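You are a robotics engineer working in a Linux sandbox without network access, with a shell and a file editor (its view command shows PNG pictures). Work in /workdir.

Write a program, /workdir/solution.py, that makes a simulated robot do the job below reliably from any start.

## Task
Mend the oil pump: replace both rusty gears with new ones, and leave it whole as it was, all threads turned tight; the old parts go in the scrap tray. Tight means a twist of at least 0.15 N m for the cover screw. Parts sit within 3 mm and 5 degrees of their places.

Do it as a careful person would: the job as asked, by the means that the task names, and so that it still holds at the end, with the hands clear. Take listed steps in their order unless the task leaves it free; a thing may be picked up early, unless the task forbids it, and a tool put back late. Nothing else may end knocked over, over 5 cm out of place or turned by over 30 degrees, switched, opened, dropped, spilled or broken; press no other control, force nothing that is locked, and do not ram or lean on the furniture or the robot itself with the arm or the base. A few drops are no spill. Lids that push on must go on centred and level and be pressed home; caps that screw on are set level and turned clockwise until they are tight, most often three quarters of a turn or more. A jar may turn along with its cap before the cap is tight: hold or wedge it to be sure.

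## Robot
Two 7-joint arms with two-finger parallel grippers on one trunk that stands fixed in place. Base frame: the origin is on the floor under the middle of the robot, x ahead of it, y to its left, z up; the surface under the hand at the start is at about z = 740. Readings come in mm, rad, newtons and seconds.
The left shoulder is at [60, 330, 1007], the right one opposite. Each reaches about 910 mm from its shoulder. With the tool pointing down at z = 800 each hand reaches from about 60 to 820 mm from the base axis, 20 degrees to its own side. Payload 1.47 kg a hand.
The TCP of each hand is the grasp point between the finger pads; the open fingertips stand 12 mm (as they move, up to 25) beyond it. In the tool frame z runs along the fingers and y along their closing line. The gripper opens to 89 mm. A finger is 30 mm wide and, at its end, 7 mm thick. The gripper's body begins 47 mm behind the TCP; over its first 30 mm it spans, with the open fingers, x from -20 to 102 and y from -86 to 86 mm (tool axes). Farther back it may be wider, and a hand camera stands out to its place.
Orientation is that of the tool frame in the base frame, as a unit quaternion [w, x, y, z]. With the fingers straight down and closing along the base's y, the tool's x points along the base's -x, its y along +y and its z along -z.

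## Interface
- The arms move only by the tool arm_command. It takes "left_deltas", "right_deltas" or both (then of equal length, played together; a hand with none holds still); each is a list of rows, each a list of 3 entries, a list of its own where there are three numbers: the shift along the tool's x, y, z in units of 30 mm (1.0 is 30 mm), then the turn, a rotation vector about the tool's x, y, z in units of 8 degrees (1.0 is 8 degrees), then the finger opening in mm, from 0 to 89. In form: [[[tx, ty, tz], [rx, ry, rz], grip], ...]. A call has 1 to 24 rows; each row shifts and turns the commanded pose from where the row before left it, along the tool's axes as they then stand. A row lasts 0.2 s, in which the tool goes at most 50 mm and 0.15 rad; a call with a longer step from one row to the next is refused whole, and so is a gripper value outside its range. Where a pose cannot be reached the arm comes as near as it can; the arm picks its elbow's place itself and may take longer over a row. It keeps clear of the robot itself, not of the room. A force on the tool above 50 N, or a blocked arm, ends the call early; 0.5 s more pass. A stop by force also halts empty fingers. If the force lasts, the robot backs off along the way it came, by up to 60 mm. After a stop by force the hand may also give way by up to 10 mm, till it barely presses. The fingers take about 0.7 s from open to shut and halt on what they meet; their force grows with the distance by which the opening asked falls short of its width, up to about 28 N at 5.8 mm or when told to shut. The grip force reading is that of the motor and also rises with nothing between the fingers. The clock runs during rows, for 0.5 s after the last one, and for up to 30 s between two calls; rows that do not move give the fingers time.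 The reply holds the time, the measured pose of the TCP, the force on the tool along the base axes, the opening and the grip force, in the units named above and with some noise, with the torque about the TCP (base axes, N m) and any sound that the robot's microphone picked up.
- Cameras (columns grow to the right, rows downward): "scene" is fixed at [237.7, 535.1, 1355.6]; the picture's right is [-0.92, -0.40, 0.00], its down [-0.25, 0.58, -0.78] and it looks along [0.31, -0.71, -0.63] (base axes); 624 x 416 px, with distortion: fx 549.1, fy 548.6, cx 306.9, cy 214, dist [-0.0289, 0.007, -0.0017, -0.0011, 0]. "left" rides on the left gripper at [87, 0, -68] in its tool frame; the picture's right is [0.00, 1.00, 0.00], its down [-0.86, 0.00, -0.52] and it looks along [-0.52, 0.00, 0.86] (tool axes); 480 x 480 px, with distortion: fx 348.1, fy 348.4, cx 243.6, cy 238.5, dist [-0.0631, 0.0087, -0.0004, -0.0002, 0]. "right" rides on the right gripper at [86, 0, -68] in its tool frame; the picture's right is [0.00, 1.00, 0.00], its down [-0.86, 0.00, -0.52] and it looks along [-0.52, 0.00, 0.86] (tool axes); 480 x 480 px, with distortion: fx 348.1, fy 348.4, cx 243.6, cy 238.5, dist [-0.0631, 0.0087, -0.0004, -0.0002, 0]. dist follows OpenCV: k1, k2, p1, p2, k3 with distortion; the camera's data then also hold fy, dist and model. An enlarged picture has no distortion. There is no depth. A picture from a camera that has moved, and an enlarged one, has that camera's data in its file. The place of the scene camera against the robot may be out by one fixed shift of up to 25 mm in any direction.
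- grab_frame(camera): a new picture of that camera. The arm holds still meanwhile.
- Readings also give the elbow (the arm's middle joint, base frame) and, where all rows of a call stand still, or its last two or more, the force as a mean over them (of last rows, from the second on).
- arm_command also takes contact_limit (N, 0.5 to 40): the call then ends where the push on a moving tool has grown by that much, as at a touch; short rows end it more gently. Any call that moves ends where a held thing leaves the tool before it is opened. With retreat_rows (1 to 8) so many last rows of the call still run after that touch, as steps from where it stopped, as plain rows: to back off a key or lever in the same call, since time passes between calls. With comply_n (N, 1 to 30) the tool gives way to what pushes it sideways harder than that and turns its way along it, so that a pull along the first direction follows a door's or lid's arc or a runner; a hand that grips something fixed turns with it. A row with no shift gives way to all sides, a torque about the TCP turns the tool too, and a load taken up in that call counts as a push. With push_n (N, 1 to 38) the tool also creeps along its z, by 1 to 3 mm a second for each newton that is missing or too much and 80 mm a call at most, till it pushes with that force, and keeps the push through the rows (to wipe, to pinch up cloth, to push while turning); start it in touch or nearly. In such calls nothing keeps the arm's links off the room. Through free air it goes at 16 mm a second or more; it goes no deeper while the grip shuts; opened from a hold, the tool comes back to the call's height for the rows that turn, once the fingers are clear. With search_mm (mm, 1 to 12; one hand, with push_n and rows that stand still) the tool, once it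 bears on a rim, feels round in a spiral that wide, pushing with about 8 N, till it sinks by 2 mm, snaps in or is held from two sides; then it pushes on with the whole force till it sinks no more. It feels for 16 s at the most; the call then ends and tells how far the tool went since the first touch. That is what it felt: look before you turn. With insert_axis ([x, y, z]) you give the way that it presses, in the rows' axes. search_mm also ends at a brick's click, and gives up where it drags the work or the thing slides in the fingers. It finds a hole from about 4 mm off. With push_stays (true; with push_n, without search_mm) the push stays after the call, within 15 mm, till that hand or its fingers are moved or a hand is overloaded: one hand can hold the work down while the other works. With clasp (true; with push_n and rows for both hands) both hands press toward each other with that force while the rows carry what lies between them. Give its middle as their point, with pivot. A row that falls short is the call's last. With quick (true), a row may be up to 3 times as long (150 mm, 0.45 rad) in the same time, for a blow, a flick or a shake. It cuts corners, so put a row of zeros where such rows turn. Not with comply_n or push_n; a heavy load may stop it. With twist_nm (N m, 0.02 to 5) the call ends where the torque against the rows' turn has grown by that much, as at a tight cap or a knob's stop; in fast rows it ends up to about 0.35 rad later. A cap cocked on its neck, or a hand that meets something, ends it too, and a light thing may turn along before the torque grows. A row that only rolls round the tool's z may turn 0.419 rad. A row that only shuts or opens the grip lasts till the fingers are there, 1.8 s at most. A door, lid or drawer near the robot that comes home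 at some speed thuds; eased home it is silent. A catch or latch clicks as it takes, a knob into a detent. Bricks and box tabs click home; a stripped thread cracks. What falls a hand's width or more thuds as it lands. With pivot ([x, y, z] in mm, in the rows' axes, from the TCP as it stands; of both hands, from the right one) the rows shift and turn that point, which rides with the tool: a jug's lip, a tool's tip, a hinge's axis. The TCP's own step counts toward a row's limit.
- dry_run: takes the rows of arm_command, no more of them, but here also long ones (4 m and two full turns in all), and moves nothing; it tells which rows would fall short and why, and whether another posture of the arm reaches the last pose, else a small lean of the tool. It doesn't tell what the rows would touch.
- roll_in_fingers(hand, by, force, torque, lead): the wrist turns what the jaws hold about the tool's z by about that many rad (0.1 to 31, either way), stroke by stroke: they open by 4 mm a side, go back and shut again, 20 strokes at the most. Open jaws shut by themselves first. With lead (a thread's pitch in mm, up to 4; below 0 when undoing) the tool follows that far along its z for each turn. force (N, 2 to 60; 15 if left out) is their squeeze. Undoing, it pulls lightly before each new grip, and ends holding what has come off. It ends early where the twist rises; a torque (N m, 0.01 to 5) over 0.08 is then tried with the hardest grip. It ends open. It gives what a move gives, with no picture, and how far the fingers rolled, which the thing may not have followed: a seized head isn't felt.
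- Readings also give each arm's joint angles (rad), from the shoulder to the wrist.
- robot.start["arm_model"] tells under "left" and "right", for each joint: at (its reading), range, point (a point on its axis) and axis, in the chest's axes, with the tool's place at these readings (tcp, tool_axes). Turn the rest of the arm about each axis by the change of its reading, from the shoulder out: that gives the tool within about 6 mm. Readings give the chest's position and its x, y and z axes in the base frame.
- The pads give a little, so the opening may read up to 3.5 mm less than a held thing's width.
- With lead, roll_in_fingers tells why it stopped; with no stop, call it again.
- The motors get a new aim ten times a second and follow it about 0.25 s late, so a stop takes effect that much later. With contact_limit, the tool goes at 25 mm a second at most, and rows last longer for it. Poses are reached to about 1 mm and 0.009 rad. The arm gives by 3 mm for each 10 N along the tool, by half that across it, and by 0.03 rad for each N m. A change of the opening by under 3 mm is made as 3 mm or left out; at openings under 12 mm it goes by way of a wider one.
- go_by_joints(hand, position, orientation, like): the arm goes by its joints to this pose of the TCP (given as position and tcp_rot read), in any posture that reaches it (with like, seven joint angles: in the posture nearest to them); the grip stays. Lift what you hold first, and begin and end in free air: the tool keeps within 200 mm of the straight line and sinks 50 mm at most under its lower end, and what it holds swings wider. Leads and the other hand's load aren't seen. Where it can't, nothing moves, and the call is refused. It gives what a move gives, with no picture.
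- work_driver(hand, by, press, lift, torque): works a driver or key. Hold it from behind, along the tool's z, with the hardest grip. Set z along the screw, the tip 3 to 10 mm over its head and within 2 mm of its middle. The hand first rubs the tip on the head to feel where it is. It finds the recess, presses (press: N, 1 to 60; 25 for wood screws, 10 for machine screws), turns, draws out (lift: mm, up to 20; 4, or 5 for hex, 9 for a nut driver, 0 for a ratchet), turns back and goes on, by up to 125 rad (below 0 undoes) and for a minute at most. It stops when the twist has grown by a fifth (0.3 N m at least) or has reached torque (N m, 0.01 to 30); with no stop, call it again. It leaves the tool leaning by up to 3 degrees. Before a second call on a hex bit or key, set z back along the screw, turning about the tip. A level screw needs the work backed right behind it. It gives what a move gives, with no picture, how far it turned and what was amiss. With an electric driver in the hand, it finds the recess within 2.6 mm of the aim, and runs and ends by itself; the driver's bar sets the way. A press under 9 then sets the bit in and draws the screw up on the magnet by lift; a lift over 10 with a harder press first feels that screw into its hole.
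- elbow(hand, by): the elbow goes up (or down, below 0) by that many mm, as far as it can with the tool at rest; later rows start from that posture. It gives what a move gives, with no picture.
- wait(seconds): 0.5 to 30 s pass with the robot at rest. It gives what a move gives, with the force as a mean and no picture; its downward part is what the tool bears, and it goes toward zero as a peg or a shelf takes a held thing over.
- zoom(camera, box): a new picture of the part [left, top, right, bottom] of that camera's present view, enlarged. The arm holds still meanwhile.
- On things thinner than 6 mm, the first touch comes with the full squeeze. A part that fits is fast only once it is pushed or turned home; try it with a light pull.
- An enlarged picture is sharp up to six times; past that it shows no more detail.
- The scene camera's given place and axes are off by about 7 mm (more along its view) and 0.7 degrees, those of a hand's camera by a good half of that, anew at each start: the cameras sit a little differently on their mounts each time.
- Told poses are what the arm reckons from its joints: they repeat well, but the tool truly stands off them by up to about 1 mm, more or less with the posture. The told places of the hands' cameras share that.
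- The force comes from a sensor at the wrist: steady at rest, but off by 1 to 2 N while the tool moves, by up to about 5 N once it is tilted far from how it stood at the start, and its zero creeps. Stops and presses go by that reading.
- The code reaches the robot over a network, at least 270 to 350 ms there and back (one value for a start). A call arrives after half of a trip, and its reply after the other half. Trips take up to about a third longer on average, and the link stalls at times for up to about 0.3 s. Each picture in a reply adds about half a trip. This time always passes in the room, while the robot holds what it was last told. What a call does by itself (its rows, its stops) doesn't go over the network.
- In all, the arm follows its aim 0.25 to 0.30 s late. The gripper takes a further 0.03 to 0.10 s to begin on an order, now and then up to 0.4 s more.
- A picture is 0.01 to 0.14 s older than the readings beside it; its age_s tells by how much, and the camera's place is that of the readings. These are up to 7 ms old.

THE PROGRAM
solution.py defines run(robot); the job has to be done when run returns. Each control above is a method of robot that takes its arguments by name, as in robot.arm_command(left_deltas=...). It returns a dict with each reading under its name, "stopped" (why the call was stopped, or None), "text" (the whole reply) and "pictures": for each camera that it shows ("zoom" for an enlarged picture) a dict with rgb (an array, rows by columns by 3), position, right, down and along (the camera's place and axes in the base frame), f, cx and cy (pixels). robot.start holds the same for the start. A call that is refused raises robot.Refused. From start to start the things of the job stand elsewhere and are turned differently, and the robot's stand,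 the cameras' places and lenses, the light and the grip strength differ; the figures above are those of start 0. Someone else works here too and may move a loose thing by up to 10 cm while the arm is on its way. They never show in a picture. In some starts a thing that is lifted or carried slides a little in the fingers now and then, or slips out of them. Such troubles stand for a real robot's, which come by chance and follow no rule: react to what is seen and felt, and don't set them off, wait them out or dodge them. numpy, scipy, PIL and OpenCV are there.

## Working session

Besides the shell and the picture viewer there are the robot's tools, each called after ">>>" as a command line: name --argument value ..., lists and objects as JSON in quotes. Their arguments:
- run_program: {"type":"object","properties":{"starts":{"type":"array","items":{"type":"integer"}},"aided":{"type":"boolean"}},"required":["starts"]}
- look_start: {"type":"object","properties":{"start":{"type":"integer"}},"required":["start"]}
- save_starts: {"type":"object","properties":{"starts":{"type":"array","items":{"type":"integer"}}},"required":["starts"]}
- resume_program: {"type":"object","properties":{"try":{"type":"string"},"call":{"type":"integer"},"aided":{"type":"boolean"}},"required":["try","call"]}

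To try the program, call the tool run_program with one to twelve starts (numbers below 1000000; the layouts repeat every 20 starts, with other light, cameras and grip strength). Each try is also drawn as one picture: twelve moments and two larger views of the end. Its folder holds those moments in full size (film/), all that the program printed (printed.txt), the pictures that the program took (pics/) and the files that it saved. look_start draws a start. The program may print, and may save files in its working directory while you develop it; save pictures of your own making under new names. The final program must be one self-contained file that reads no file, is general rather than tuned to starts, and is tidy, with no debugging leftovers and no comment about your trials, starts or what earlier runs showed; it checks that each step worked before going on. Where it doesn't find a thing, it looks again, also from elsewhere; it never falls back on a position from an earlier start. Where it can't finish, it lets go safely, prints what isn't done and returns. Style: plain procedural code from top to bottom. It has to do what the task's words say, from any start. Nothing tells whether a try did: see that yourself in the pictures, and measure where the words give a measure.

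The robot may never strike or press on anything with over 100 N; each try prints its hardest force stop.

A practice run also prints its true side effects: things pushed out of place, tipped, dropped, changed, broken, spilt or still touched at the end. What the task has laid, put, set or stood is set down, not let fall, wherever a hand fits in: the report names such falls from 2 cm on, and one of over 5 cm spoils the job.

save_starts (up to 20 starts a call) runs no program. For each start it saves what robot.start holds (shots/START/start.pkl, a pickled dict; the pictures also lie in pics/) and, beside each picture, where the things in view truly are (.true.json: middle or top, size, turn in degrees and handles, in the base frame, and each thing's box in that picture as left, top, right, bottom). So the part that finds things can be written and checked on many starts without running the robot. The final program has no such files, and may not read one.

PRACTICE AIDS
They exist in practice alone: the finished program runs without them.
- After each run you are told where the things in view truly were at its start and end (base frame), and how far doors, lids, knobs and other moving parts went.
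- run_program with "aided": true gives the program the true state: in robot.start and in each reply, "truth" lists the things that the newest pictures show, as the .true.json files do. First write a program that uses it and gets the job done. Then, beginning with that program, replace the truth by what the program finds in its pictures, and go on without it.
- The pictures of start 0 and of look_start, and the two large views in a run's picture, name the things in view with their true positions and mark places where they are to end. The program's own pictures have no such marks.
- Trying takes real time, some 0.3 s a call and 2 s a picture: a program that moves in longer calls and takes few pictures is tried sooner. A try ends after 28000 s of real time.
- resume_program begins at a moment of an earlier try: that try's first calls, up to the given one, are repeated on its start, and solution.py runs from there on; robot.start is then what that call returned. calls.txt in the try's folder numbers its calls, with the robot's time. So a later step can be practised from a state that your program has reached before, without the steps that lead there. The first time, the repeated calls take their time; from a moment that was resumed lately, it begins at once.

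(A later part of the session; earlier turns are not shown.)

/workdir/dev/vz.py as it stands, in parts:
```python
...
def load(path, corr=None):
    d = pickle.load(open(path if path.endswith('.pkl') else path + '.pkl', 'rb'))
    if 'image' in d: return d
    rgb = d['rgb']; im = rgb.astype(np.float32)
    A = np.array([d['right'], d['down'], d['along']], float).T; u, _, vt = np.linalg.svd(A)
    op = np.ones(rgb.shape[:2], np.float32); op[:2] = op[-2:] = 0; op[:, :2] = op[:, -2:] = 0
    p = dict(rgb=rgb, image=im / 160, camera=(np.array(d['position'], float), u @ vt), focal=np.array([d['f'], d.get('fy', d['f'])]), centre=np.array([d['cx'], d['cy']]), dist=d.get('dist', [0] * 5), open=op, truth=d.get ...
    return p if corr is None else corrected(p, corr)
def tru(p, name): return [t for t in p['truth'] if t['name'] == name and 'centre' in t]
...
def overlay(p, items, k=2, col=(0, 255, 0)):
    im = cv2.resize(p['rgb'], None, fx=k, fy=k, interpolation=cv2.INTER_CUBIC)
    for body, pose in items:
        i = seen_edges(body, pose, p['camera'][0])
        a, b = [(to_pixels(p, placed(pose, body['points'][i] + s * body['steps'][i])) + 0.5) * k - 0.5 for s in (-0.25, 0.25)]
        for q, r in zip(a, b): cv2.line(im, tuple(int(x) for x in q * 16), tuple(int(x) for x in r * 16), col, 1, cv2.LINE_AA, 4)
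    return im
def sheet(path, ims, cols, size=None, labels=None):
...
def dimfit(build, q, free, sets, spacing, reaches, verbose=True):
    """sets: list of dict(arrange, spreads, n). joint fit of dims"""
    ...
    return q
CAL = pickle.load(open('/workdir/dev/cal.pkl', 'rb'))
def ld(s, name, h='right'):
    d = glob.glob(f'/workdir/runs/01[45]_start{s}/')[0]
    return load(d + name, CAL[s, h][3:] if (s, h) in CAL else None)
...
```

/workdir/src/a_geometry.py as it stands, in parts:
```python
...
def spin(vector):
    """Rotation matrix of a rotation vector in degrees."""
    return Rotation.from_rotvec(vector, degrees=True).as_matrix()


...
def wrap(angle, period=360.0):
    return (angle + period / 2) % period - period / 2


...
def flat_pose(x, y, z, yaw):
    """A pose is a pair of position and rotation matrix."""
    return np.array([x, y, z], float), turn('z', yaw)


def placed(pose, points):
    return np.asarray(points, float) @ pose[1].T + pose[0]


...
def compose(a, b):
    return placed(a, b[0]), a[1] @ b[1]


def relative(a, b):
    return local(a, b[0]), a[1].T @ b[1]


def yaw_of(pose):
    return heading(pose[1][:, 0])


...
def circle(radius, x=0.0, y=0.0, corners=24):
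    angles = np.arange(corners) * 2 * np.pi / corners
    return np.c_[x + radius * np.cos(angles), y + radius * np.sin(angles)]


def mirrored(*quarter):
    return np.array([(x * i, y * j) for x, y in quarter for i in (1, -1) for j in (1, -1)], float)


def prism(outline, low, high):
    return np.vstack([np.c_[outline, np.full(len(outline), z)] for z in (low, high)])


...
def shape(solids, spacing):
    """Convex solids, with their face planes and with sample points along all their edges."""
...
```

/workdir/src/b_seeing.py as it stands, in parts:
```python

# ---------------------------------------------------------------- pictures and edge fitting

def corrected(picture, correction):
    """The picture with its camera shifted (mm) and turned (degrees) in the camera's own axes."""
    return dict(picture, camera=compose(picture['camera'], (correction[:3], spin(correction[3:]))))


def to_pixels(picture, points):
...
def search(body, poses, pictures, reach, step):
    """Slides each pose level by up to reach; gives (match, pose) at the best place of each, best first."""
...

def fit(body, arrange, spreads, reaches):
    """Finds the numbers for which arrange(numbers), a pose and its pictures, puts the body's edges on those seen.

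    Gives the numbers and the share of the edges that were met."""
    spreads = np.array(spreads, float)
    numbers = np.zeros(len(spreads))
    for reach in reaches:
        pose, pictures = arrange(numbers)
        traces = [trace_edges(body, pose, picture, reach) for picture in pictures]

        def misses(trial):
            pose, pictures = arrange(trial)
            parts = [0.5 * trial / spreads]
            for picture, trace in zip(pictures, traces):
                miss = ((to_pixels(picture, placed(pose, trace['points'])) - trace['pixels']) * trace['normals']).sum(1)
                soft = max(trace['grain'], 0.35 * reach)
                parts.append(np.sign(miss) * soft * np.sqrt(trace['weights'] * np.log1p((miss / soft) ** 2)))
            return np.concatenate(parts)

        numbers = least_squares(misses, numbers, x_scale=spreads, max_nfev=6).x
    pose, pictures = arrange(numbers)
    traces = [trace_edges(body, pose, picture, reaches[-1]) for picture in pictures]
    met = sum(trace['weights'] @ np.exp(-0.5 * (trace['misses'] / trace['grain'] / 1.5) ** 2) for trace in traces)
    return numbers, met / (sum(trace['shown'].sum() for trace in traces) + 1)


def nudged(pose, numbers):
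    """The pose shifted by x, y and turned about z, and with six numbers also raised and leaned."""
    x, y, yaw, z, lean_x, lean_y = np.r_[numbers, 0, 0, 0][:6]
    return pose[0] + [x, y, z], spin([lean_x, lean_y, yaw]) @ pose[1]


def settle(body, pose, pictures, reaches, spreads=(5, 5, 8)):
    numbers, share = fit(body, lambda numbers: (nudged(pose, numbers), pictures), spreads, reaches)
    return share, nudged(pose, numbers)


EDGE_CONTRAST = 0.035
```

View /workdir/v/a.png

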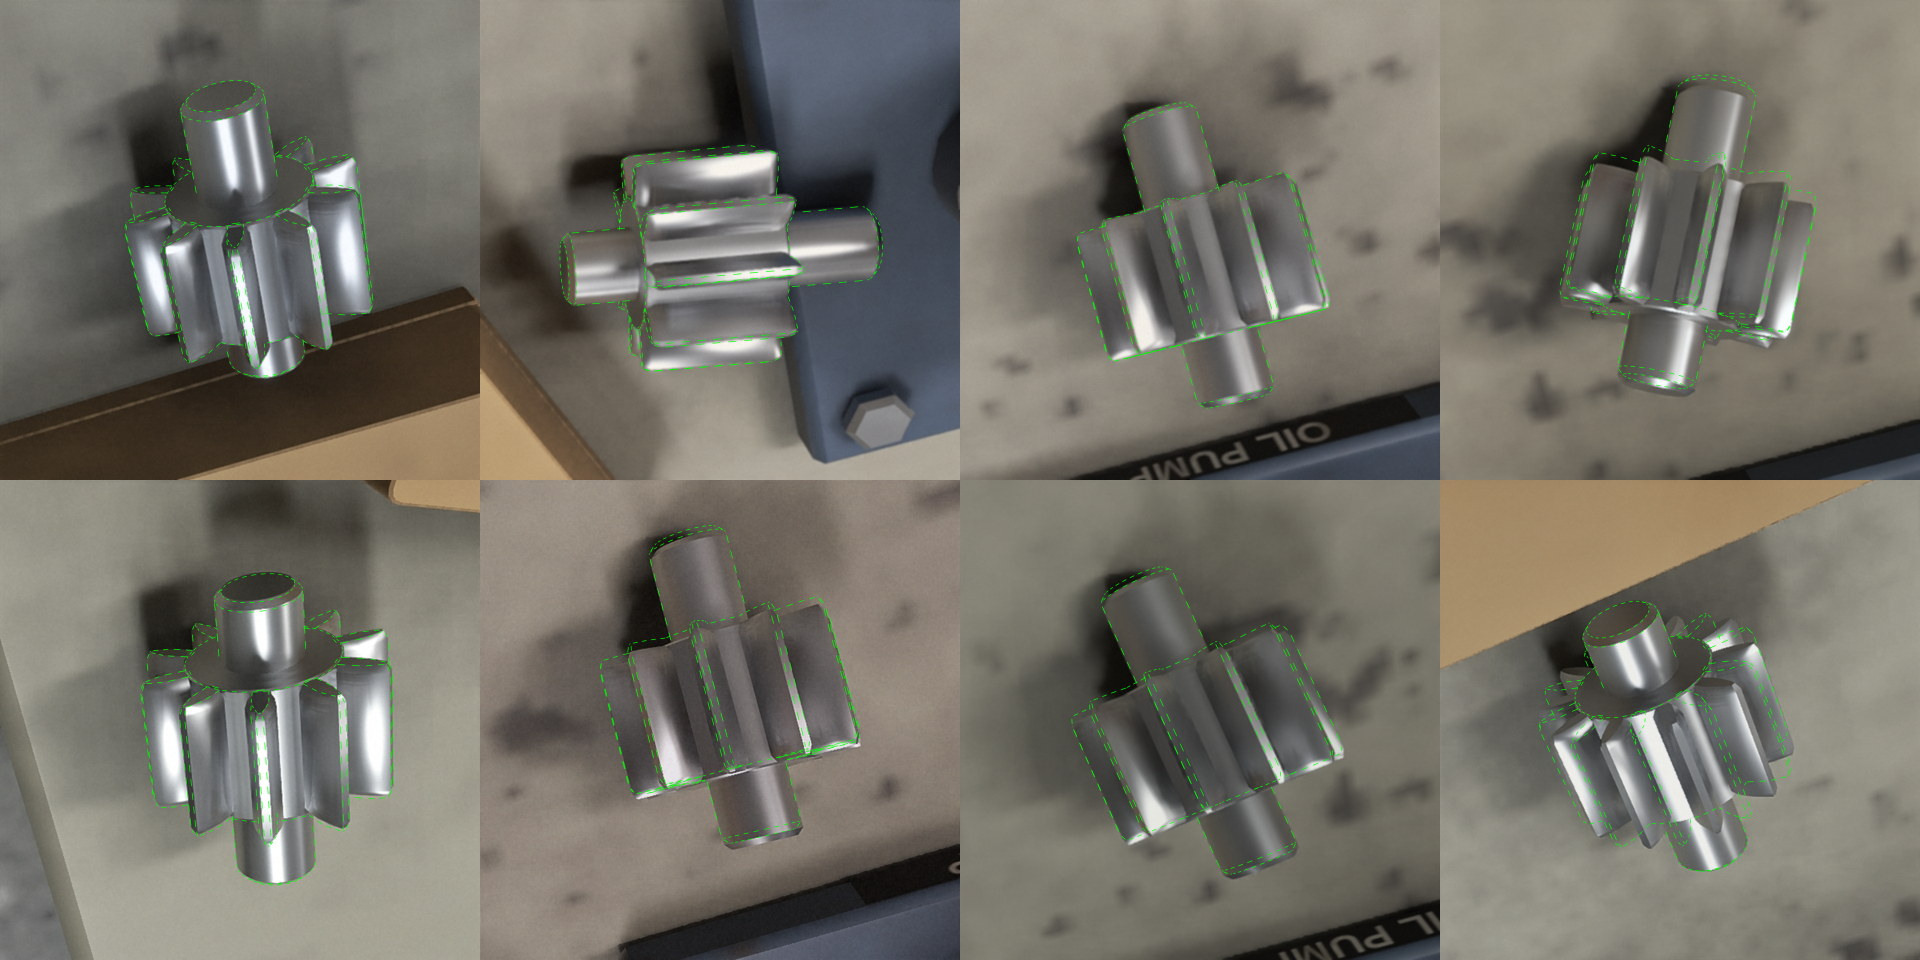

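```bash
cd /workdir
cat > /tmp/t4.py <<'E'
exec(open('dev/vz.py').read())
ims=[]
for s in (24,27,30):
    for n in ('k0z','k1','K_az','K_bz','K_cz','K_d'):
        ims.append(ld(s,n)['rgb'])
sheet('v/a.png',ims,6,320)
import re
print(open('dev/e13.py').read())
E
python3 /tmp/t4.py
```

```text
def clamp(h, p, rmax):
    p = np.array(p, float); d = p[:2] - SH[h][:2]; r = np.linalg.norm(d)
    if r > rmax: p[:2] = SH[h][:2] + d * rmax / r
    return p
def rad(h, p): return np.linalg.norm(np.array(p[:2]) - SH[h][:2])
def park(h):
    p = S['cmd'][h][0]
    if p[2] < 950: goto(h, clamp(h, [p[0] - 20, p[1], 960], 650), S['yaw' + h])
    s = 1 if h == 'left' else -1
    goto(h, [280, 400 * s, 1080], 50 * s, g=89)
def pic(h, tag, P=None, half=60, full=True):
    r = call('grab_frame', camera=h); p = r['pictures'][h]; save(tag, p, r, h)
    if P is not None:
        u, v = project(p, P)[0]; u = min(max(u, half), 480 - half); v = min(max(v, half), 480 - half)
        r2 = call('zoom', camera=h, box=[int(x) for x in (u - half, v - half, u + half, v + half)]); save(tag + 'z', r2['pictures']['zoom'], r2, h)
    return r
def near(r, name, P):
    c = [t for t in r['truth'] if t['name'] == name and 'centre' in t]
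    return min(c, key=lambda t: np.linalg.norm(np.array(t['centre']) - P)) if c else None
def rel(h, tag, r, name):
    p, R = pose(h); t = near(r, name, p)
    print(tag, 't', S['r']['time_s'], 'w', S['r'][h + '_width'], 'rel', t and (np.round(R.T @ (np.array(t['centre']) - p), 1).tolist(), round((t['yaw'] - S['yaw' + h] + 180) % 360 - 180), t['tilt']))
def chk(h, tag, r):
    if r['stopped']: print('  STOP', tag, S['r']['time_s'], r['stopped'][:100], pose(h)[0]); note(r)
def carry(h, tag, name, P, z1, tipd):
    y = S['yaw' + h]
    rel(h, tag + ' gripped', pic(h, tag + '_a', pose(h)[0] + [0, 0, -tipd], 90), name)
    chk(h, 'lift', goto(h, [P[0], P[1], z1], y)); rel(h, tag + ' lifted', pic(h, tag + '_b', pose(h)[0] + [0, 0, -tipd], 90), name)
    Q = clamp(h, [S['C'][0] - 150, S['C'][1] + 20, z1], 660)
    chk(h, 'carry', goto(h, Q, y)); chk(h, 'carry2', goto(h, clamp(h, [S['C'][0], S['C'][1], z1], 680), y)); rel(h, tag + ' carried', pic(h, tag + '_c', pose(h)[0] + [0, 0, -tipd], 90), name)
    chk(h, 'back', goto(h, [P[0], P[1], z1], y)); rel(h, tag + ' back', pic(h, tag + '_d'), name)
def run(robot):
    init(robot); t0 = time.time()
    for c in ('left', 'right', 'scene'): save('s0' + c, robot.start['pictures'][c], robot.start)
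    C = np.array(truth('pump cover')[0]['centre']); S['C'] = C; px, py = C[:2]
    T = list(robot.start['truth'])
    goto('left', [330, 300, 1090], 0); goto('right', [330, -300, 1090], 0)
    for h, dy in (('right', -200), ('left', 130)):
        for i, dx in enumerate((-150, 0)):
            goto(h, clamp(h, [px + dx, py + dy, 1090], 590), 0); r = pic(h, 's%d%s' % (i + 1, h)); T += r['truth']
        park(h)
    G = []
    for t in T:
        if t['name'] == 'new gear' and all(np.linalg.norm(np.array(t['centre']) - g['centre']) > 10 for g in G): G.append(t)
    ph = 'left' if py > 0 else 'right'
    for h in ('left', 'right'):
        s = 1 if h == 'left' else -1
        P = clamp(h, [px, py, 905], 680); az = azim(h, P)
        goto(h, clamp(h, [px - 40, py, 980], 650), az + s * 50); pic(h, 'cal%s_hi' % h, [px, py, 800], 110)
        for i in range(3):
            chk(h, 'cal', goto(h, P, az + s * (50 + 120 * i))); pic(h, 'cal%s_%d' % (h, i), [px, py, 800], 150)
        if h == 'left':
            if ph == 'left': key(h)
            park(h)
    h = 'right'
    if ph == 'right': key(h)
    for i, g in enumerate(G):
        P = np.array(g['centre'])
        goto(h, S['cmd'][h][0] * [1, 1, 0] + [0, 0, 885], S['yaw' + h])
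        for j, (dx, dy, y) in enumerate(((-25, -65, -20), (-10, 65, -20), (-20, -15, -80))):
            chk(h, 'view', goto(h, clamp(h, [P[0] + dx, P[1] + dy, 870], 690), y, g=89)); r = pic(h, 'g%d_%d' % (i, j), P, 65)
            t = near(r, 'new gear', P)
            if t and np.linalg.norm(t['centre'] - P) > 3: print('MOVED gear', P, t['centre'], t['tilt'], S['r']['time_s']); P = np.array(t['centre']); g = t
        if g['tilt'] == 0 and rad(h, P) < 695:
            goto(h, [P[0], P[1], 870], -20, g=30); goto(h, [P[0], P[1], 835], -20); r = pic(h, 'g%d_h' % i, P, 80)
            t = near(r, 'new gear', P)
            if t and np.linalg.norm(t['centre'] - P) > 3: print('MOVED gear late', P, t['centre'], t['tilt'], S['r']['time_s']); goto(h, [P[0], P[1], 880], -20); continue
            chk(h, 'down', goto(h, [P[0], P[1], 801], -20, contact_limit=4)); grip(0, h)
            carry(h, 'G%d' % i, 'new gear', P, 905, 40)
            goto(h, [P[0], P[1], 815], -20); goto(h, [P[0], P[1], 799], -20, contact_limit=3); grip(30, h); goto(h, [P[0], P[1], 880], -20)
    print('real', time.time() - t0)
def key(h):
    k = truth('hex key')[0]; K = np.array(k['centre']); ky = fit_yaw(h, K, k['yaw'], 180)
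    goto(h, [K[0], K[1], 905], ky, g=40); r = pic(h, 'k0', [K[0], K[1], 810], 130)
    t = near(r, 'hex key', K)
    if np.linalg.norm(t['centre'] - K) > 3: print('MOVED key', K, t['centre'], t['tilt'], S['r']['time_s']); return
    goto(h, [K[0], K[1], 862], ky); r = pic(h, 'k1')
    t = near(r, 'hex key', K)
    if np.linalg.norm(t['centre'] - K) > 3: print('MOVED key late', K, t['centre'], t['tilt'], S['r']['time_s']); goto(h, [K[0], K[1], 905], ky); return
    chk(h, 'down', goto(h, [K[0], K[1], 815], ky, contact_limit=4)); grip(0, h)
    carry(h, 'K', 'hex key', K, 912, 55)
    goto(h, [K[0], K[1], 855], ky); goto(h, [K[0], K[1], 812], ky, contact_limit=4); st('key in', h)
    if pose(h)[0][2] > 820: play(zrow(0, 0) * 3, h, push_n=8, search_mm=3); st('key search', h)
    grip(40, h); goto(h, [K[0], K[1], 905], ky)
```

View /workdir/v/a.png

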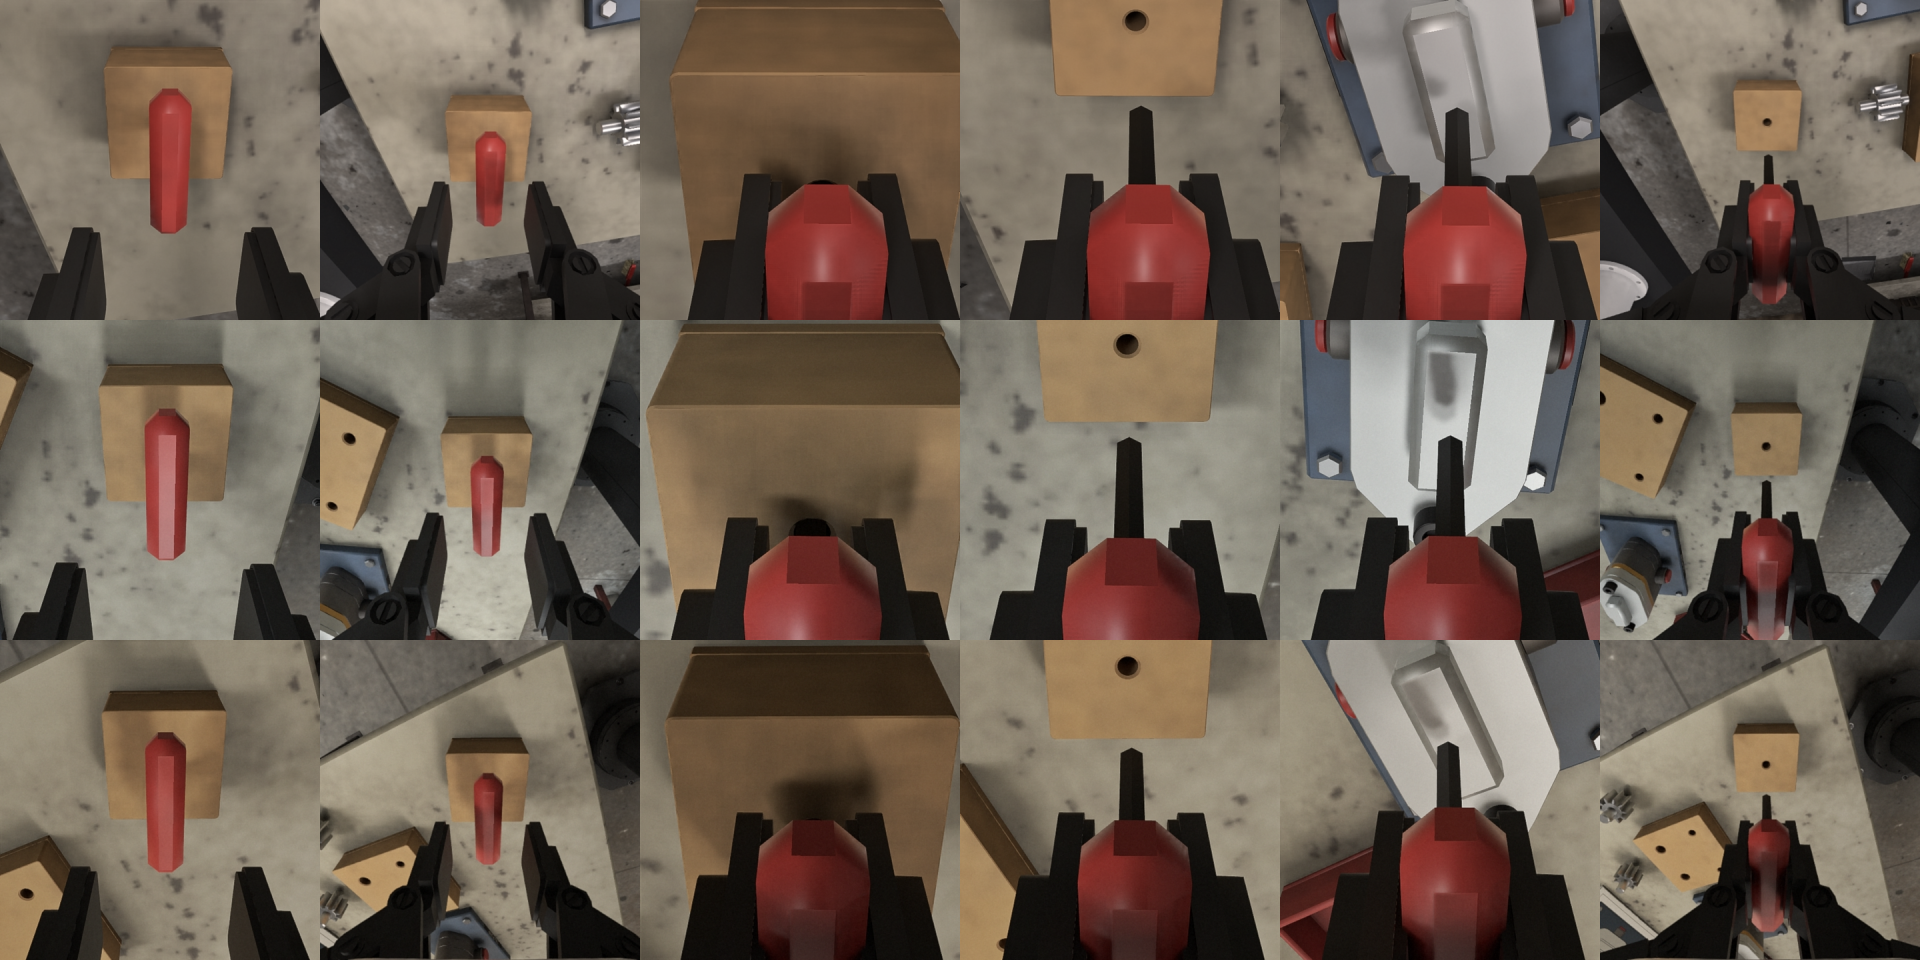

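```bash
cd /workdir && cat > /tmp/t5.py <<'E'
exec(open('dev/vz.py').read())
def build(q):
    r=q['r']; f=q['f']
    handle=np.vstack([prism(mirrored((r,f),(f,r)),-q['a'],q['a']),prism(mirrored((q['e'],q['e'])),-q['L'],q['L'])])[:,[2,1,0]]+[0,0,76]
    return [handle,prism(circle(q['s'],corners=6),q['tip'],70)]
q=dict(r=8,f=3.3,a=26.5,e=2.7,L=32,s=3.46,tip=0)
B=shape(build(q),2); BL=shape([prism(mirrored((30,30)),0,40)],3)
sets=[];ims=[]
for s in (24,25,26,27,28,29,30,31,32,33,35):
    h='left' if tru(ld(s,'s0right'),'pump cover')[0]['centre'][1]>0 else 'right'
    pics=[ld(s,n,h) for n in ('k0z','k1')]
    t=tru(pics[0],'hex key')[0]
    res=search(B,[flat_pose(*t['centre'][:2],746,y) for y in np.arange(0,180,6.)],pics,25,1)
    sh,pose=settle(B,res[0][1],pics,[2.5,1.5,1,.6,.4],(3,3,5,2,.3,.3))
    res2=search(BL,[flat_pose(*t['centre'][:2],740,y) for y in np.arange(0,90,6.)],pics,25,1)
    sh2,pose2=settle(BL,res2[0][1],pics,[2.5,1.5,1,.6,.4],(3,3,5,2,.3,.3))
    tcp=ld(s,'K_az',h)['tcp']
    print(s,h,'key %.2f %.2f'%(res[0][0],sh),np.round(pose[0]-t['centre']*np.array([1,1,0]),1),round(wrap(yaw_of(pose)-t['yaw'],180),1),'block %.2f %.2f'%(res2[0][0],sh2),np.round(pose2[0]-t['centre']*np.array([1,1,0]),1),round(wrap(yaw_of(pose2)-t['yaw'],90),1))
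    sets.append(dict(arrange=lambda n,pose=pose,pics=pics:(nudged(pose,n),pics),spreads=(3,3,5,2,.3,.3),n=np.zeros(6)))
    if len(ims)<3: ims+= [overlay(pics[0],[(B,pose),(BL,pose2)])]
    for n in 'abcd':
        ps=[ld(s,'K_'+n+z,h) for z in (('','z') if n!='d' else ('',))]
        tcp=ps[0]['tcp']; g0=(np.array([0,0,69.]),np.diag([-1.,1,-1]))
        ar=lambda v:(compose(tcp,(g0[0]+v[:3]+ (spin(v[3:])-np.eye(3))@[0,0,76],spin(v[3:])@g0[1])),ps)
        v,sh=fit(B,ar,(3,1,5,.7,4,.7),[5,3,2,1,.6,.4])
        print('    ',n,'%.2f'%sh,np.round(v,2),'tip',np.round(relative(tcp,ar(v)[0])[0],1))
        if n=='b' and len(ims)<6 and s>25: ims+=[overlay(ps[1],[(B,ar(v)[0])])]
sheet('v/a.png',ims,3,640)
q=dimfit(build,q,['r','f','a','e','L'],sets,2,[.8,.6,.4,.4])
E
python3 /tmp/t5.py; grep -h "^K " runs/015_start28/printed.txt runs/015_start30/printed.txt
```

```text
24 left key 0.53 0.61 [  0.6  -0.6 745.9] -0.2 block 0.51 0.71 [  0.6  -0.7 738.9] -0.4
     a 0.42 [ 2.39  0.09 -0.67  0.19 -1.33  0.09] tip [ 0.6 -0.2 68.3]
     b 0.57 [ 2.27  0.74 -0.13 -0.95 -1.4   0.08] tip [ 0.4  2.  68.8]
     c 0.62 [ 2.47  0.12 -0.89 -0.98 -1.42  0.12] tip [ 0.6  1.4 68.1]
     d 0.53 [ 2.12  0.08  0.01 -0.75 -1.45  0.19] tip [ 0.2  1.1 69. ]
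25 right key 0.67 0.67 [ -1.1   1.1 745.1] 0.6 block 0.61 0.76 [ -1.    0.7 738.8] 0.7
     a 0.45 [ 2.08  0.96 -0.41  0.51 -1.64 -0.03] tip [-0.1  0.3 68.6]
     b 0.56 [ 1.13  0.76 -0.36 -0.02 -1.62 -0.28] tip [-1.   0.8 68.6]
     c 0.62 [ 1.27  1.75 -0.08 -0.06 -1.58 -0.04] tip [-0.8  1.8 68.9]
     d 0.55 [ 1.81  0.94 -0.13  0.04 -1.65 -0.37] tip [-0.4  0.9 68.8]
26 right key 0.70 0.74 [ -0.6   2.5 746.1] 0.1 block 0.53 0.64 [ -0.4   3.8 739.1] 0.5
     a 0.43 [-0.68  1.47 -0.27  1.11 -1.16  0.79] tip [-2.2 -0.  68.7]
     b 0.60 [-1.02  1.3  -0.71  1.04 -1.79  0.58] tip [-3.4 -0.1 68.2]
     c 0.60 [-0.85  1.72 -0.25  0.8  -1.83  0.56] tip [-3.3  0.7 68.7]
     d 0.56 [-1.03  0.94 -0.31  0.9  -1.8   0.43] tip [-3.4 -0.3 68.6]
27 right key 0.67 0.75 [  0.3  -1.1 745.1] 0.5 block 0.48 0.74 [  0.6  -1.5 738.2] 0.5
     a 0.51 [ 3.24 -0.85  0.61 -0.5  -0.98 -0.03] tip [ 1.9 -0.2 69.6]
     b 0.67 [ 2.79 -1.31  0.65 -0.64 -1.07  0.01] tip [ 1.4 -0.5 69.6]
     c 0.68 [ 2.66 -0.79  0.89 -0.52 -1.17  0.08] tip [ 1.1 -0.1 69.9]
     d 0.61 [ 2.89 -0.87  0.71 -0.41 -1.26  0.  ] tip [ 1.2 -0.3 69.7]
28 right key 0.71 0.76 [  0.6   1.9 745.7] -0.4 block 0.51 0.75 [  0.9   1.7 739.1] -0.3
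     a 0.51 [ 0.61 -0.91  0.73 -0.66 -1.61  0.11] tip [-1.5 -0.  69.7]
     b 0.64 [ 0.44 -1.57  0.39 -0.14 -1.46  0.08] tip [-1.5 -1.4 69.4]
     c 0.66 [ 1.15 -1.13  1.   -0.07 -1.33  0.21] tip [-0.6 -1.  70. ]
     d 0.63 [ 0.61 -0.71  0.97 -0.19 -1.46  0.27] tip [-1.3 -0.5 69.9]
29 left key 0.45 0.56 [ -1.3  -1.5 746.1] 0.1 block 0.47 0.74 [ -1.5  -1.7 738.8] -0.1
     a 0.46 [-0.22  0.04  0.69 -0.16 -2.09  0.13] tip [-3.   0.3 69.6]
     b 0.59 [ 0.39  0.27 -0.16  0.56 -1.86  0.07] tip [-2.1 -0.5 68.8]
     c 0.57 [ 0.94 -0.26  0.43  0.48 -1.69 -0.09] tip [-1.3 -0.9 69.4]
     d 0.55 [-0.39 -0.11  0.92  0.52 -1.85  0.22] tip [-2.8 -0.8 69.9]
30 right key 0.63 0.74 [  0.7   0.6 745.1] 0.2 block 0.54 0.77 [  0.6   0.  738.6] 0.2
     a 0.48 [ 1.43 -1.02 -0.12 -0.05 -1.41  0.39] tip [-0.4 -1.  68.9]
     b 0.61 [ 1.16 -0.72  0.14 -0.84 -1.3   0.48] tip [-0.6  0.4 69.1]
     c 0.62 [ 1.45 -0.51  2.9   0.2  -1.42  0.35] tip [-0.4 -0.8 71.9]
     d 0.58 [ 0.96 -0.6   2.43  0.2  -1.46  0.21] tip [-1.  -0.9 71.4]
31 left key 0.51 0.63 [ -2.2  -1.1 745.7] -0.4 block 0.51 0.78 [ -2.  -1. 739.] -0.6
     a 0.47 [ 0.05 -0.39 -0.41 -0.47 -1.47  0.32] tip [-1.9  0.2 68.6]
     b 0.57 [ 0.33 -0.15 -0.57  0.78 -1.57  0.39] tip [-1.7 -1.2 68.4]
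     c 0.59 [-0.29 -0.54 -1.01  0.9  -1.55  0.11] tip [-2.3 -1.7 68. ]
     d 0.50 [ 0.17 -0.36 -0.55  0.83 -1.56  0.06] tip [-1.9 -1.5 68.4]
32 left key 0.42 0.58 [ -3.4  -4.4 745.7] -0.5 block 0.41 0.70 [ -4.  -5. 739.] -0.7
     a 0.43 [-2.19 -0.19 -0.64  0.38 -2.11  0.39] tip [-5.  -0.7 68.3]
     b 0.57 [-2.42  0.07 -0.04  0.26 -1.99  0.19] tip [-5.1 -0.3 68.9]
     c 0.57 [-1.84  0.   -0.73  0.15 -1.92  0.28] tip [-4.4 -0.2 68.2]
     d 0.52 [-2.59 -0.44 -0.3   0.25 -2.01  0.39] tip [-5.2 -0.8 68.7]
33 right key 0.72 0.77 [  0.3   1.7 745. ] -0.3 block 0.55 0.75 [  0.4   1.2 738.5] -0.2
     a 0.47 [ 1.18 -0.5  -0.25 -0.4  -1.28  0.64] tip [-0.5  0.  68.7]
     b 0.64 [ 1.17 -0.75  0.14 -0.86 -1.41  0.59] tip [-0.7  0.4 69.1]
     c 0.55 [ 1.78 -0.77  0.37 -0.73 -1.46  0.61] tip [-0.2  0.2 69.3]
     d 0.62 [ 0.83 -1.38  0.21 -0.62 -1.36  0.49] tip [-1.  -0.6 69.2]
35 left key 0.47 0.67 [ -0.4  -1.  746.2] 0.7 block 0.43 0.73 [ -0.3  -1.3 738.9] 0.6
     a 0.46 [ 1.35  0.29 -0.38  0.38 -1.64 -0.55] tip [-0.8 -0.2 68.6]
     b 0.58 [ 1.02 -0.07 -0.34  0.48 -1.75 -0.47] tip [-1.3 -0.7 68.6]
     c 0.60 [ 0.91  0.02 -0.32  0.43 -1.58 -0.42] tip [-1.2 -0.5 68.6]
     d 0.56 [ 1.8   0.08 -0.21  0.45 -1.57 -0.47] tip [-0.3 -0.5 68.8]
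0.8 share 0.705 {'r': 7.99, 'f': 3.11, 'a': 26.7, 'e': 2.88, 'L': 31.98}
0.6 share 0.763 {'r': 8.0, 'f': 3.07, 'a': 26.79, 'e': 2.93, 'L': 31.94}
0.4 share 0.766 {'r': 8.0, 'f': 3.06, 'a': 26.8, 'e': 2.95, 'L': 31.91}
0.4 share 0.767 {'r': 8.0, 'f': 3.05, 'a': 26.81, 'e': 2.96, 'L': 31.91}
K gripped t 74.2 w 15.6 rel ([0.7, -0.2, 27.9], -180, 0)
K lifted t 76.7 w 15.6 rel ([1.0, -0.6, 27.0], -180, 0)
K carried t 81.2 w 15.6 rel ([1.7, 0.3, 27.6], -180, 0)
K back t 85.0 w 15.6 rel ([1.3, 0.7, 27.5], -180, 0)
K gripped t 74.2 w 15.6 rel ([0.1, -0.5, 26.6], -180, 1)
K lifted t 76.6 w 15.6 rel ([0.0, 0.1, 27.3], -180, 1)
K carried t 82.3 w 15.6 rel ([-0.5, 0.2, 30.0], -180, 0)
K back t 86.4 w 15.6 rel ([-0.8, -0.8, 30.0], -180, 0)
```

View /workdir/v/a.png

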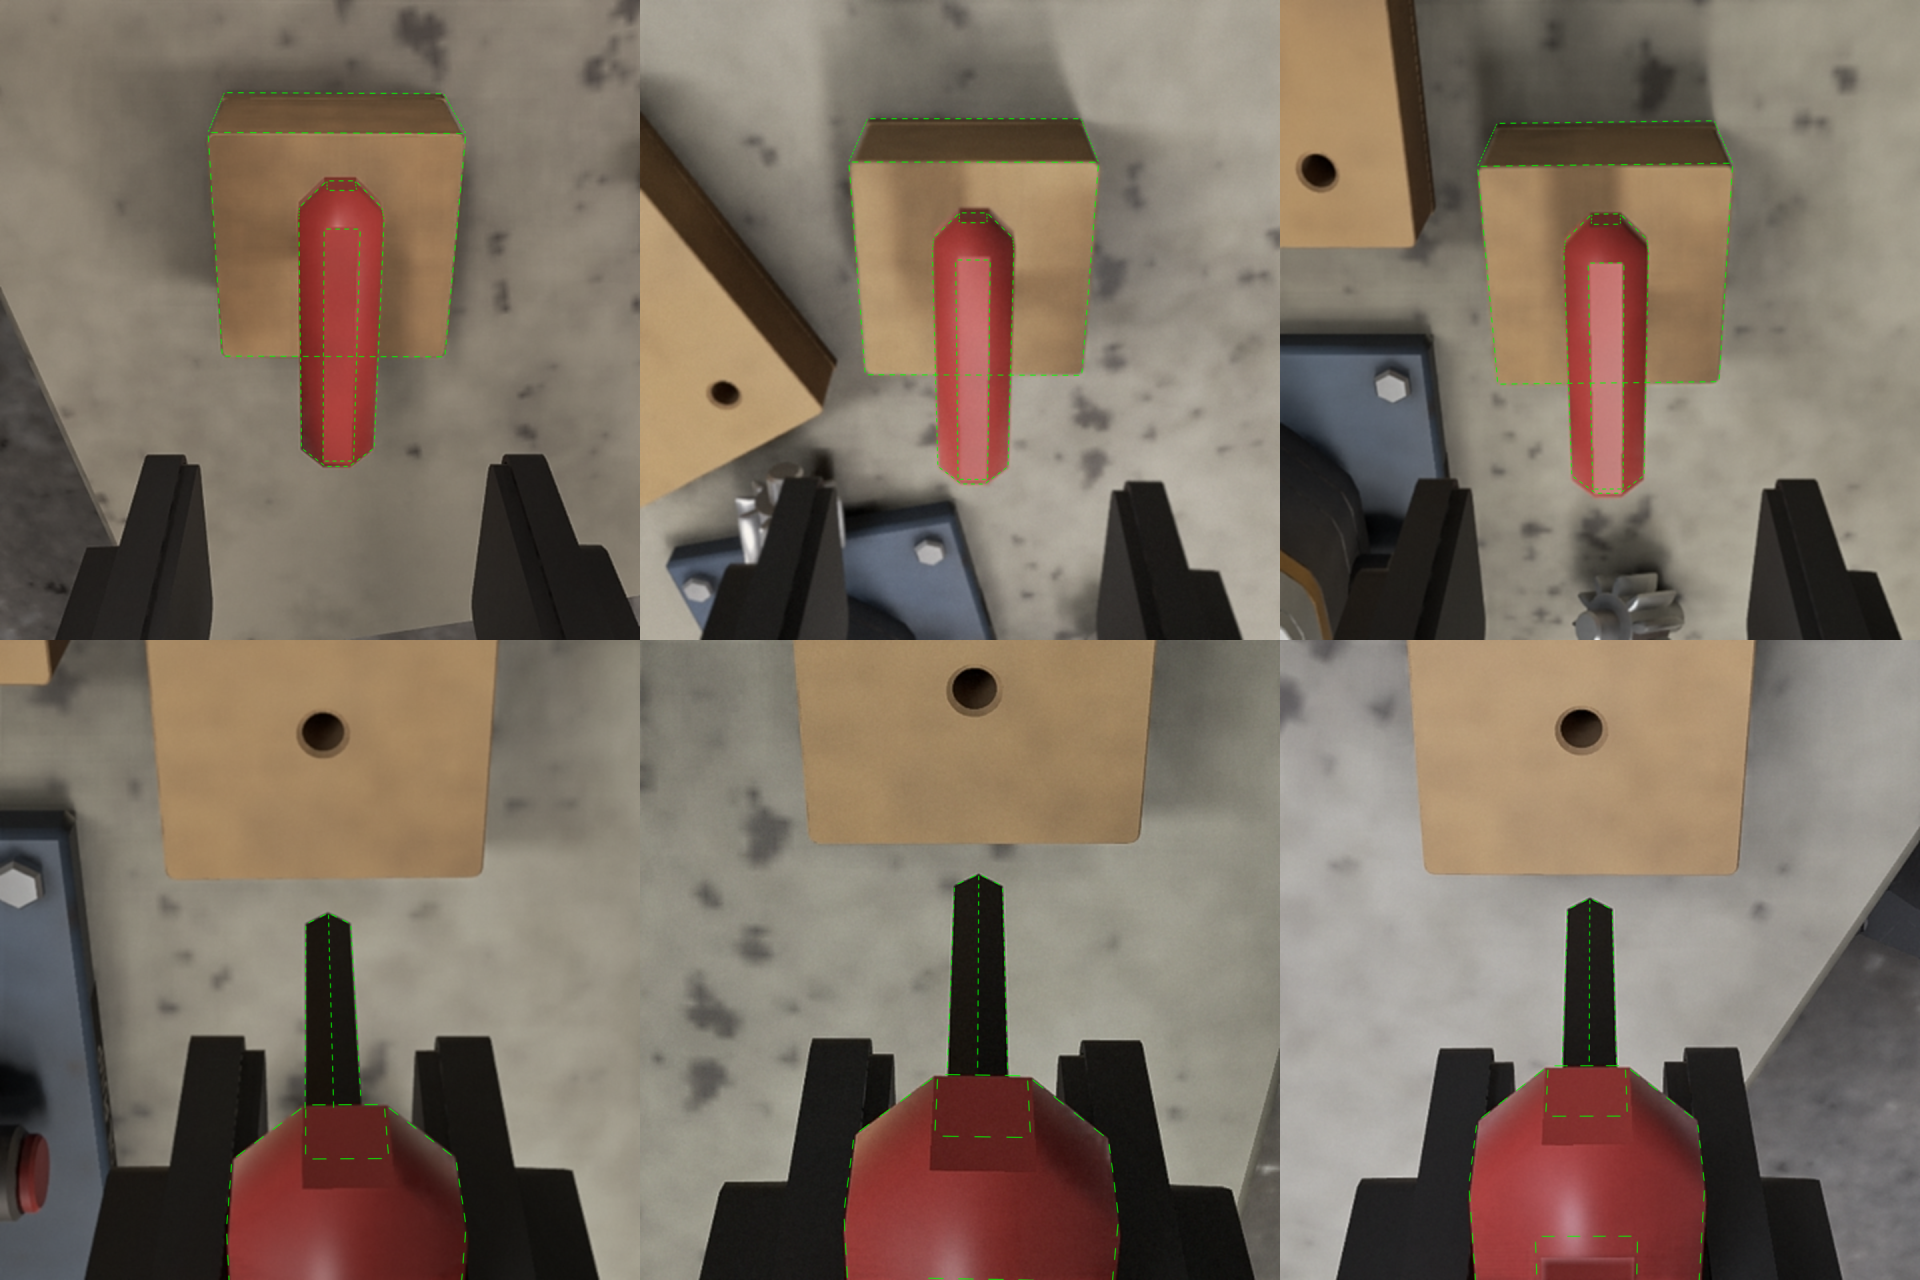

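```bash
cd /workdir && python3 - <<'E'
s=open('src/b_seeing.py').read()
s=s.replace("def fit(body, arrange, spreads, reaches):","def fit(body, arrange, spreads, reaches, numbers=None):")
s=s.replace("    numbers = np.zeros(len(spreads))\n    for reach in reaches:","    numbers = np.zeros(len(spreads)) if numbers is None else numbers\n    for reach in reaches:")
s=s.replace("\n\nEDGE_CONTRAST = 0.035\n",'''

def camera_error(body, pose, pictures):
    """From views of one fixed body with the hand rolled differently: (share, camera correction, body's pose)."""
    def arrange(numbers):
        return nudged(pose, numbers[:3]), [corrected(picture, numbers[3:]) for picture in pictures]

    spreads = np.array([5, 5, 3, 5, 5, 8, 0.5, 0.5, 0.5])
    corners = body['points'][::15]
    targets = []
    for picture in pictures:
        rough = search(body, [nudged(pose, [0, 0, yaw]) for yaw in (0, -3, 3)], [picture], 30, 1.5)[0][1]
        targets.append(to_pixels(picture, placed(settle(body, rough, [picture], [5, 3, 2, 1], (5, 5, 3, 8, 1, 1))[1], corners)))

    def misses(numbers):
        pose, views = arrange(numbers)
        pixels = [to_pixels(view, placed(pose, corners)) for view in views]
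        return np.r_[0.2 * (np.array(pixels) - targets).ravel(), numbers / spreads]

    numbers = least_squares(misses, np.zeros(9), x_scale=spreads, loss='soft_l1', f_scale=0.5).x
    numbers, share = fit(body, arrange, spreads, [2.5, 1.5, 1, 0.7], numbers)
    return share, numbers[3:], arrange(numbers)[0]
''')
s=s.replace("# ---------------------------------------------------------------- pictures and edge fitting\n","# ---------------------------------------------------------------- pictures and edge fitting\n\nEDGE_CONTRAST = 0.035\n\n")
open('src/b_seeing.py','w').write(s)
v=open('dev/vz.py').read()
v=v[:v.index("CAL = pickle")]+'''import os
CAL = pickle.load(open('/workdir/dev/cal2.pkl', 'rb')) if os.path.exists('/workdir/dev/cal2.pkl') else {}
MNT = {}
def rundir(s): return glob.glob(f'/workdir/runs/01[45]_start{s}/')[0]
def mount(s, h):
    if (s, h) not in MNT:
        ps = [load(rundir(s) + f'cal{h}_{i}') for i in range(3)]
        A = np.vstack([np.c_[p['tcp'][1], np.eye(3)] for p in ps]); y = np.concatenate([p['camera'][0] - p['tcp'][0] for p in ps])
        x = np.linalg.lstsq(np.vstack([A, [0, 0, 0, 0, 0, 1]]), np.r_[y, 0], rcond=None)[0]
        MNT[s, h] = (x[:3], Rotation.from_matrix([p['tcp'][1].T @ p['camera'][1] for p in ps]).mean().as_matrix()), x[3:]
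    return MNT[s, h]
def ld(s, name, h='right', cal=True):
    p = load(rundir(s) + name)
    try: m, b = mount(s, h)
    except Exception: return p
    p['camera'] = (p['camera'][0] - b, p['camera'][1]); R = p['camera'][1] @ m[1].T
    p['tool'] = (p['camera'][0] - R @ m[0], R)
    return corrected(p, CAL[s, h][0]) if cal and (s, h) in CAL else p
STARTS = (24, 25, 26, 27, 28, 29, 30, 31, 32, 33, 35)
np.set_printoptions(suppress=True, linewidth=200)
'''
open('dev/vz.py','w').write(v)
E
cat > /tmp/t6.py <<'E'
exec(open('dev/vz.py').read())
C={}
for s in STARTS+(20,21,22,23,38):
  for h in ('left','right'):
    try: pics=[ld(s,f'cal{h}_{i}z',h,False) for i in ('hi',0,1,2)]
    except Exception as e: continue
    t=tru(pics[0],'pump cover')[0]; t0=time.time()
    sh,n,pose=camera_error(PUMP_SHUT,flat_pose(t['centre'][0]+6,t['centre'][1]-7,740,-88),pics)
    print(s,h,'%.2f'%sh,np.round(n,2),np.round(pose[0][:2]-t['centre'][:2],1),round(yaw_of(pose),2),'mount',np.round(mount(s,h)[0][0],1),np.round(mount(s,h)[1],1),'%.1f'%(time.time()-t0))
    C[s,h]=(n,pose)
pickle.dump(C,open('dev/cal2.pkl','wb'))
E
python3 /tmp/t6.py
```

```text
24 left 0.72 [-3.31  2.38  0.01 -0.32  0.11  0.07] [-0.4  0.3] -89.99 mount [ 86.4  -0.1 -68.2] [ 1.  -0.3  0. ] 0.5
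24 right 0.72 [-1.31 -0.79  1.94 -0.31 -0.18  0.42] [ 0.8 -0.8] -90.26 mount [ 86.9  -0.1 -67.8] [-1.1 -0.7 -0. ] 0.5
25 left 0.72 [ 2.14 -3.52 -4.6  -0.09  0.46  0.16] [-0.4  0.2] -90.08 mount [ 86.5  -0.1 -68.5] [ 0.4 -0.6  0. ] 0.5
25 right 0.66 [-0.74 -1.34 -6.03  0.11 -0.07 -0.74] [ 0.3 -0.2] -89.81 mount [ 86.3   0.  -67.8] [-1.1  0.4  0. ] 0.5
26 left 0.71 [ 2.71 -0.42 -5.73  0.41 -0.02  0.4 ] [-0.4 -0.8] -90.41 mount [ 86.8   0.  -68.4] [ 0.1 -0.8  0. ] 0.5
26 right 0.65 [-0.3  -1.62 -0.94 -0.18 -0.04  0.15] [0.3 2.1] -90.4 mount [ 86.6   0.1 -67.8] [-1.5  0.5 -0. ] 0.5
27 left 0.75 [ 0.52 -0.15 -4.67  0.72 -0.2   0.3 ] [1.  0.9] -90.45 mount [ 86.6   0.2 -68.4] [ 0.1  0.4 -0. ] 0.5
27 right 0.73 [-1.84 -0.68  9.05  0.02 -0.19 -0.37] [ 1.  -0.6] -89.91 mount [ 86.6  -0.3 -67.1] [ 0.2 -1.3  0. ] 0.5
28 left 0.66 [-2.93 -0.69 -0.4   0.17 -0.1   0.09] [1.2 1. ] -90.37 mount [ 86.8   0.1 -67.7] [-1.1 -0.3 -0. ] 0.5
28 right 0.75 [ 0.35 -0.66 -2.75  0.39  0.02  0.32] [ 0.2 -0.1] -90.22 mount [ 86.7   0.3 -67.8] [0.3 1.6 0. ] 0.5
29 left 0.72 [ 1.1  -1.13  1.45  0.24  0.05 -0.33] [-0.7 -2.1] -90.03 mount [ 86.6   0.2 -68. ] [ 0.4  0.8 -0. ] 0.5
29 right 0.71 [ 1.36  0.75 -3.11  0.04  0.    0.42] [ 0.9 -0.5] -90.11 mount [ 86.6  -0.2 -67.8] [ 0.  -1.1  0. ] 0.5
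30 left 0.73 [ 1.46 -1.1   8.32  0.04  0.12  0.8 ] [-0.1  0. ] -90.45 mount [ 86.6   0.  -68.2] [-0.3  0.4  0. ] 0.5
30 right 0.71 [-1.56  3.78 -5.61  0.22 -0.36  0.22] [-0.2 -0.3] -90.18 mount [ 86.7  -0.1 -67.4] [ 0.9 -0.4  0. ] 0.5
31 left 0.73 [-0.88  3.53  2.99 -0.32  0.07 -0.  ] [-0.7 -1. ] -90.29 mount [ 87.1   0.2 -67.6] [-0.7 -0.1 -0. ] 0.5
31 right 0.77 [ 1.67  5.21  1.81  0.08 -0.48  0.87] [ 0.5 -1.1] -90.57 mount [ 86.5  -0.2 -68.3] [0.3 1.5 0. ] 0.5
32 left 0.71 [ -0.15  -3.46 -11.92   0.6    0.41   0.69] [ 0.2 -0.6] -90.33 mount [ 85.2  -0.  -65.9] [-0.4 -0.4 -0. ] 0.5
32 right 0.70 [ 4.31 -1.47 -0.57 -0.19 -0.21 -0.67] [-0.2 -0.4] -89.86 mount [ 86.3  -0.1 -67.7] [-0.4  1.4 -0. ] 0.5
33 left 0.71 [-4.59 -3.11  6.71 -0.36  0.16  0.37] [ 1.5 -0.6] -89.89 mount [ 86.5  -0.2 -68.1] [-0.6  0.3  0. ] 0.5
33 right 0.70 [ 2.02  0.19  0.57  0.13 -0.05  0.44] [-0.4  0.7] -90.43 mount [ 86.7  -0.5 -67.6] [0.7 0.6 0. ] 0.5
35 left 0.73 [-1.37  0.49  4.54 -0.28 -0.14 -0.65] [-0.8 -1. ] -89.69 mount [ 86.5   0.  -68.2] [0.7 0.2 0. ] 0.5
35 right 0.72 [-3.71 -2.53 -6.03  0.07  0.57 -0.23] [-0.3 -0.4] -89.75 mount [ 86.5   0.  -68. ] [-0.1 -1.2 -0. ] 0.5
20 left 0.71 [-3.33 -0.05 -4.93  0.04  0.38  0.24] [0.3 0.1] -90.2 mount [ 86.7   0.3 -68. ] [ 0.3 -0.6 -0. ] 0.5
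20 right 0.74 [-2.1  -0.74 -6.7   0.3  -0.18 -0.14] [ 1.2 -0.1] -89.87 mount [ 86.6   0.2 -67.3] [-1.5  0.8  0. ] 0.5
21 left 0.73 [-0.09 -0.81  6.41  0.03 -0.02 -0.22] [ 0.2 -0.3] -90.02 mount [ 86.6   0.  -68.4] [-0.6 -0.2 -0. ] 0.5
22 left 0.75 [-1.61  5.6   2.43  0.14  0.77  0.1 ] [ 0.2 -0.4] -89.48 mount [ 87.2   0.2 -68.1] [0.1 0.7 0. ] 0.5
22 right 0.68 [ 0.85  1.83 -9.47  0.11  0.18 -0.05] [ 0.1 -0.6] -89.51 mount [ 86.7  -0.2 -67.7] [ 0.5 -0.8  0. ] 0.5
23 left 0.73 [ 1.99  1.62 -0.39 -0.14  0.25  0.19] [-0.3  0.2] -89.77 mount [ 86.6  -0.1 -68.3] [0.5 0.3 0. ] 0.5
38 left 0.71 [-2.94  0.33 -6.11  0.57  0.08  0.18] [-0.9 -0.2] -89.93 mount [ 87.1   0.1 -67.9] [0.9 1.2 0. ] 0.5
38 right 0.67 [ 3.78 -2.14  9.99  0.2   0.35 -0.06] [0.3 1.8] -89.4 mount [ 86.6   0.1 -67.6] [-0.1 -1.9  0. ] 0.5
```

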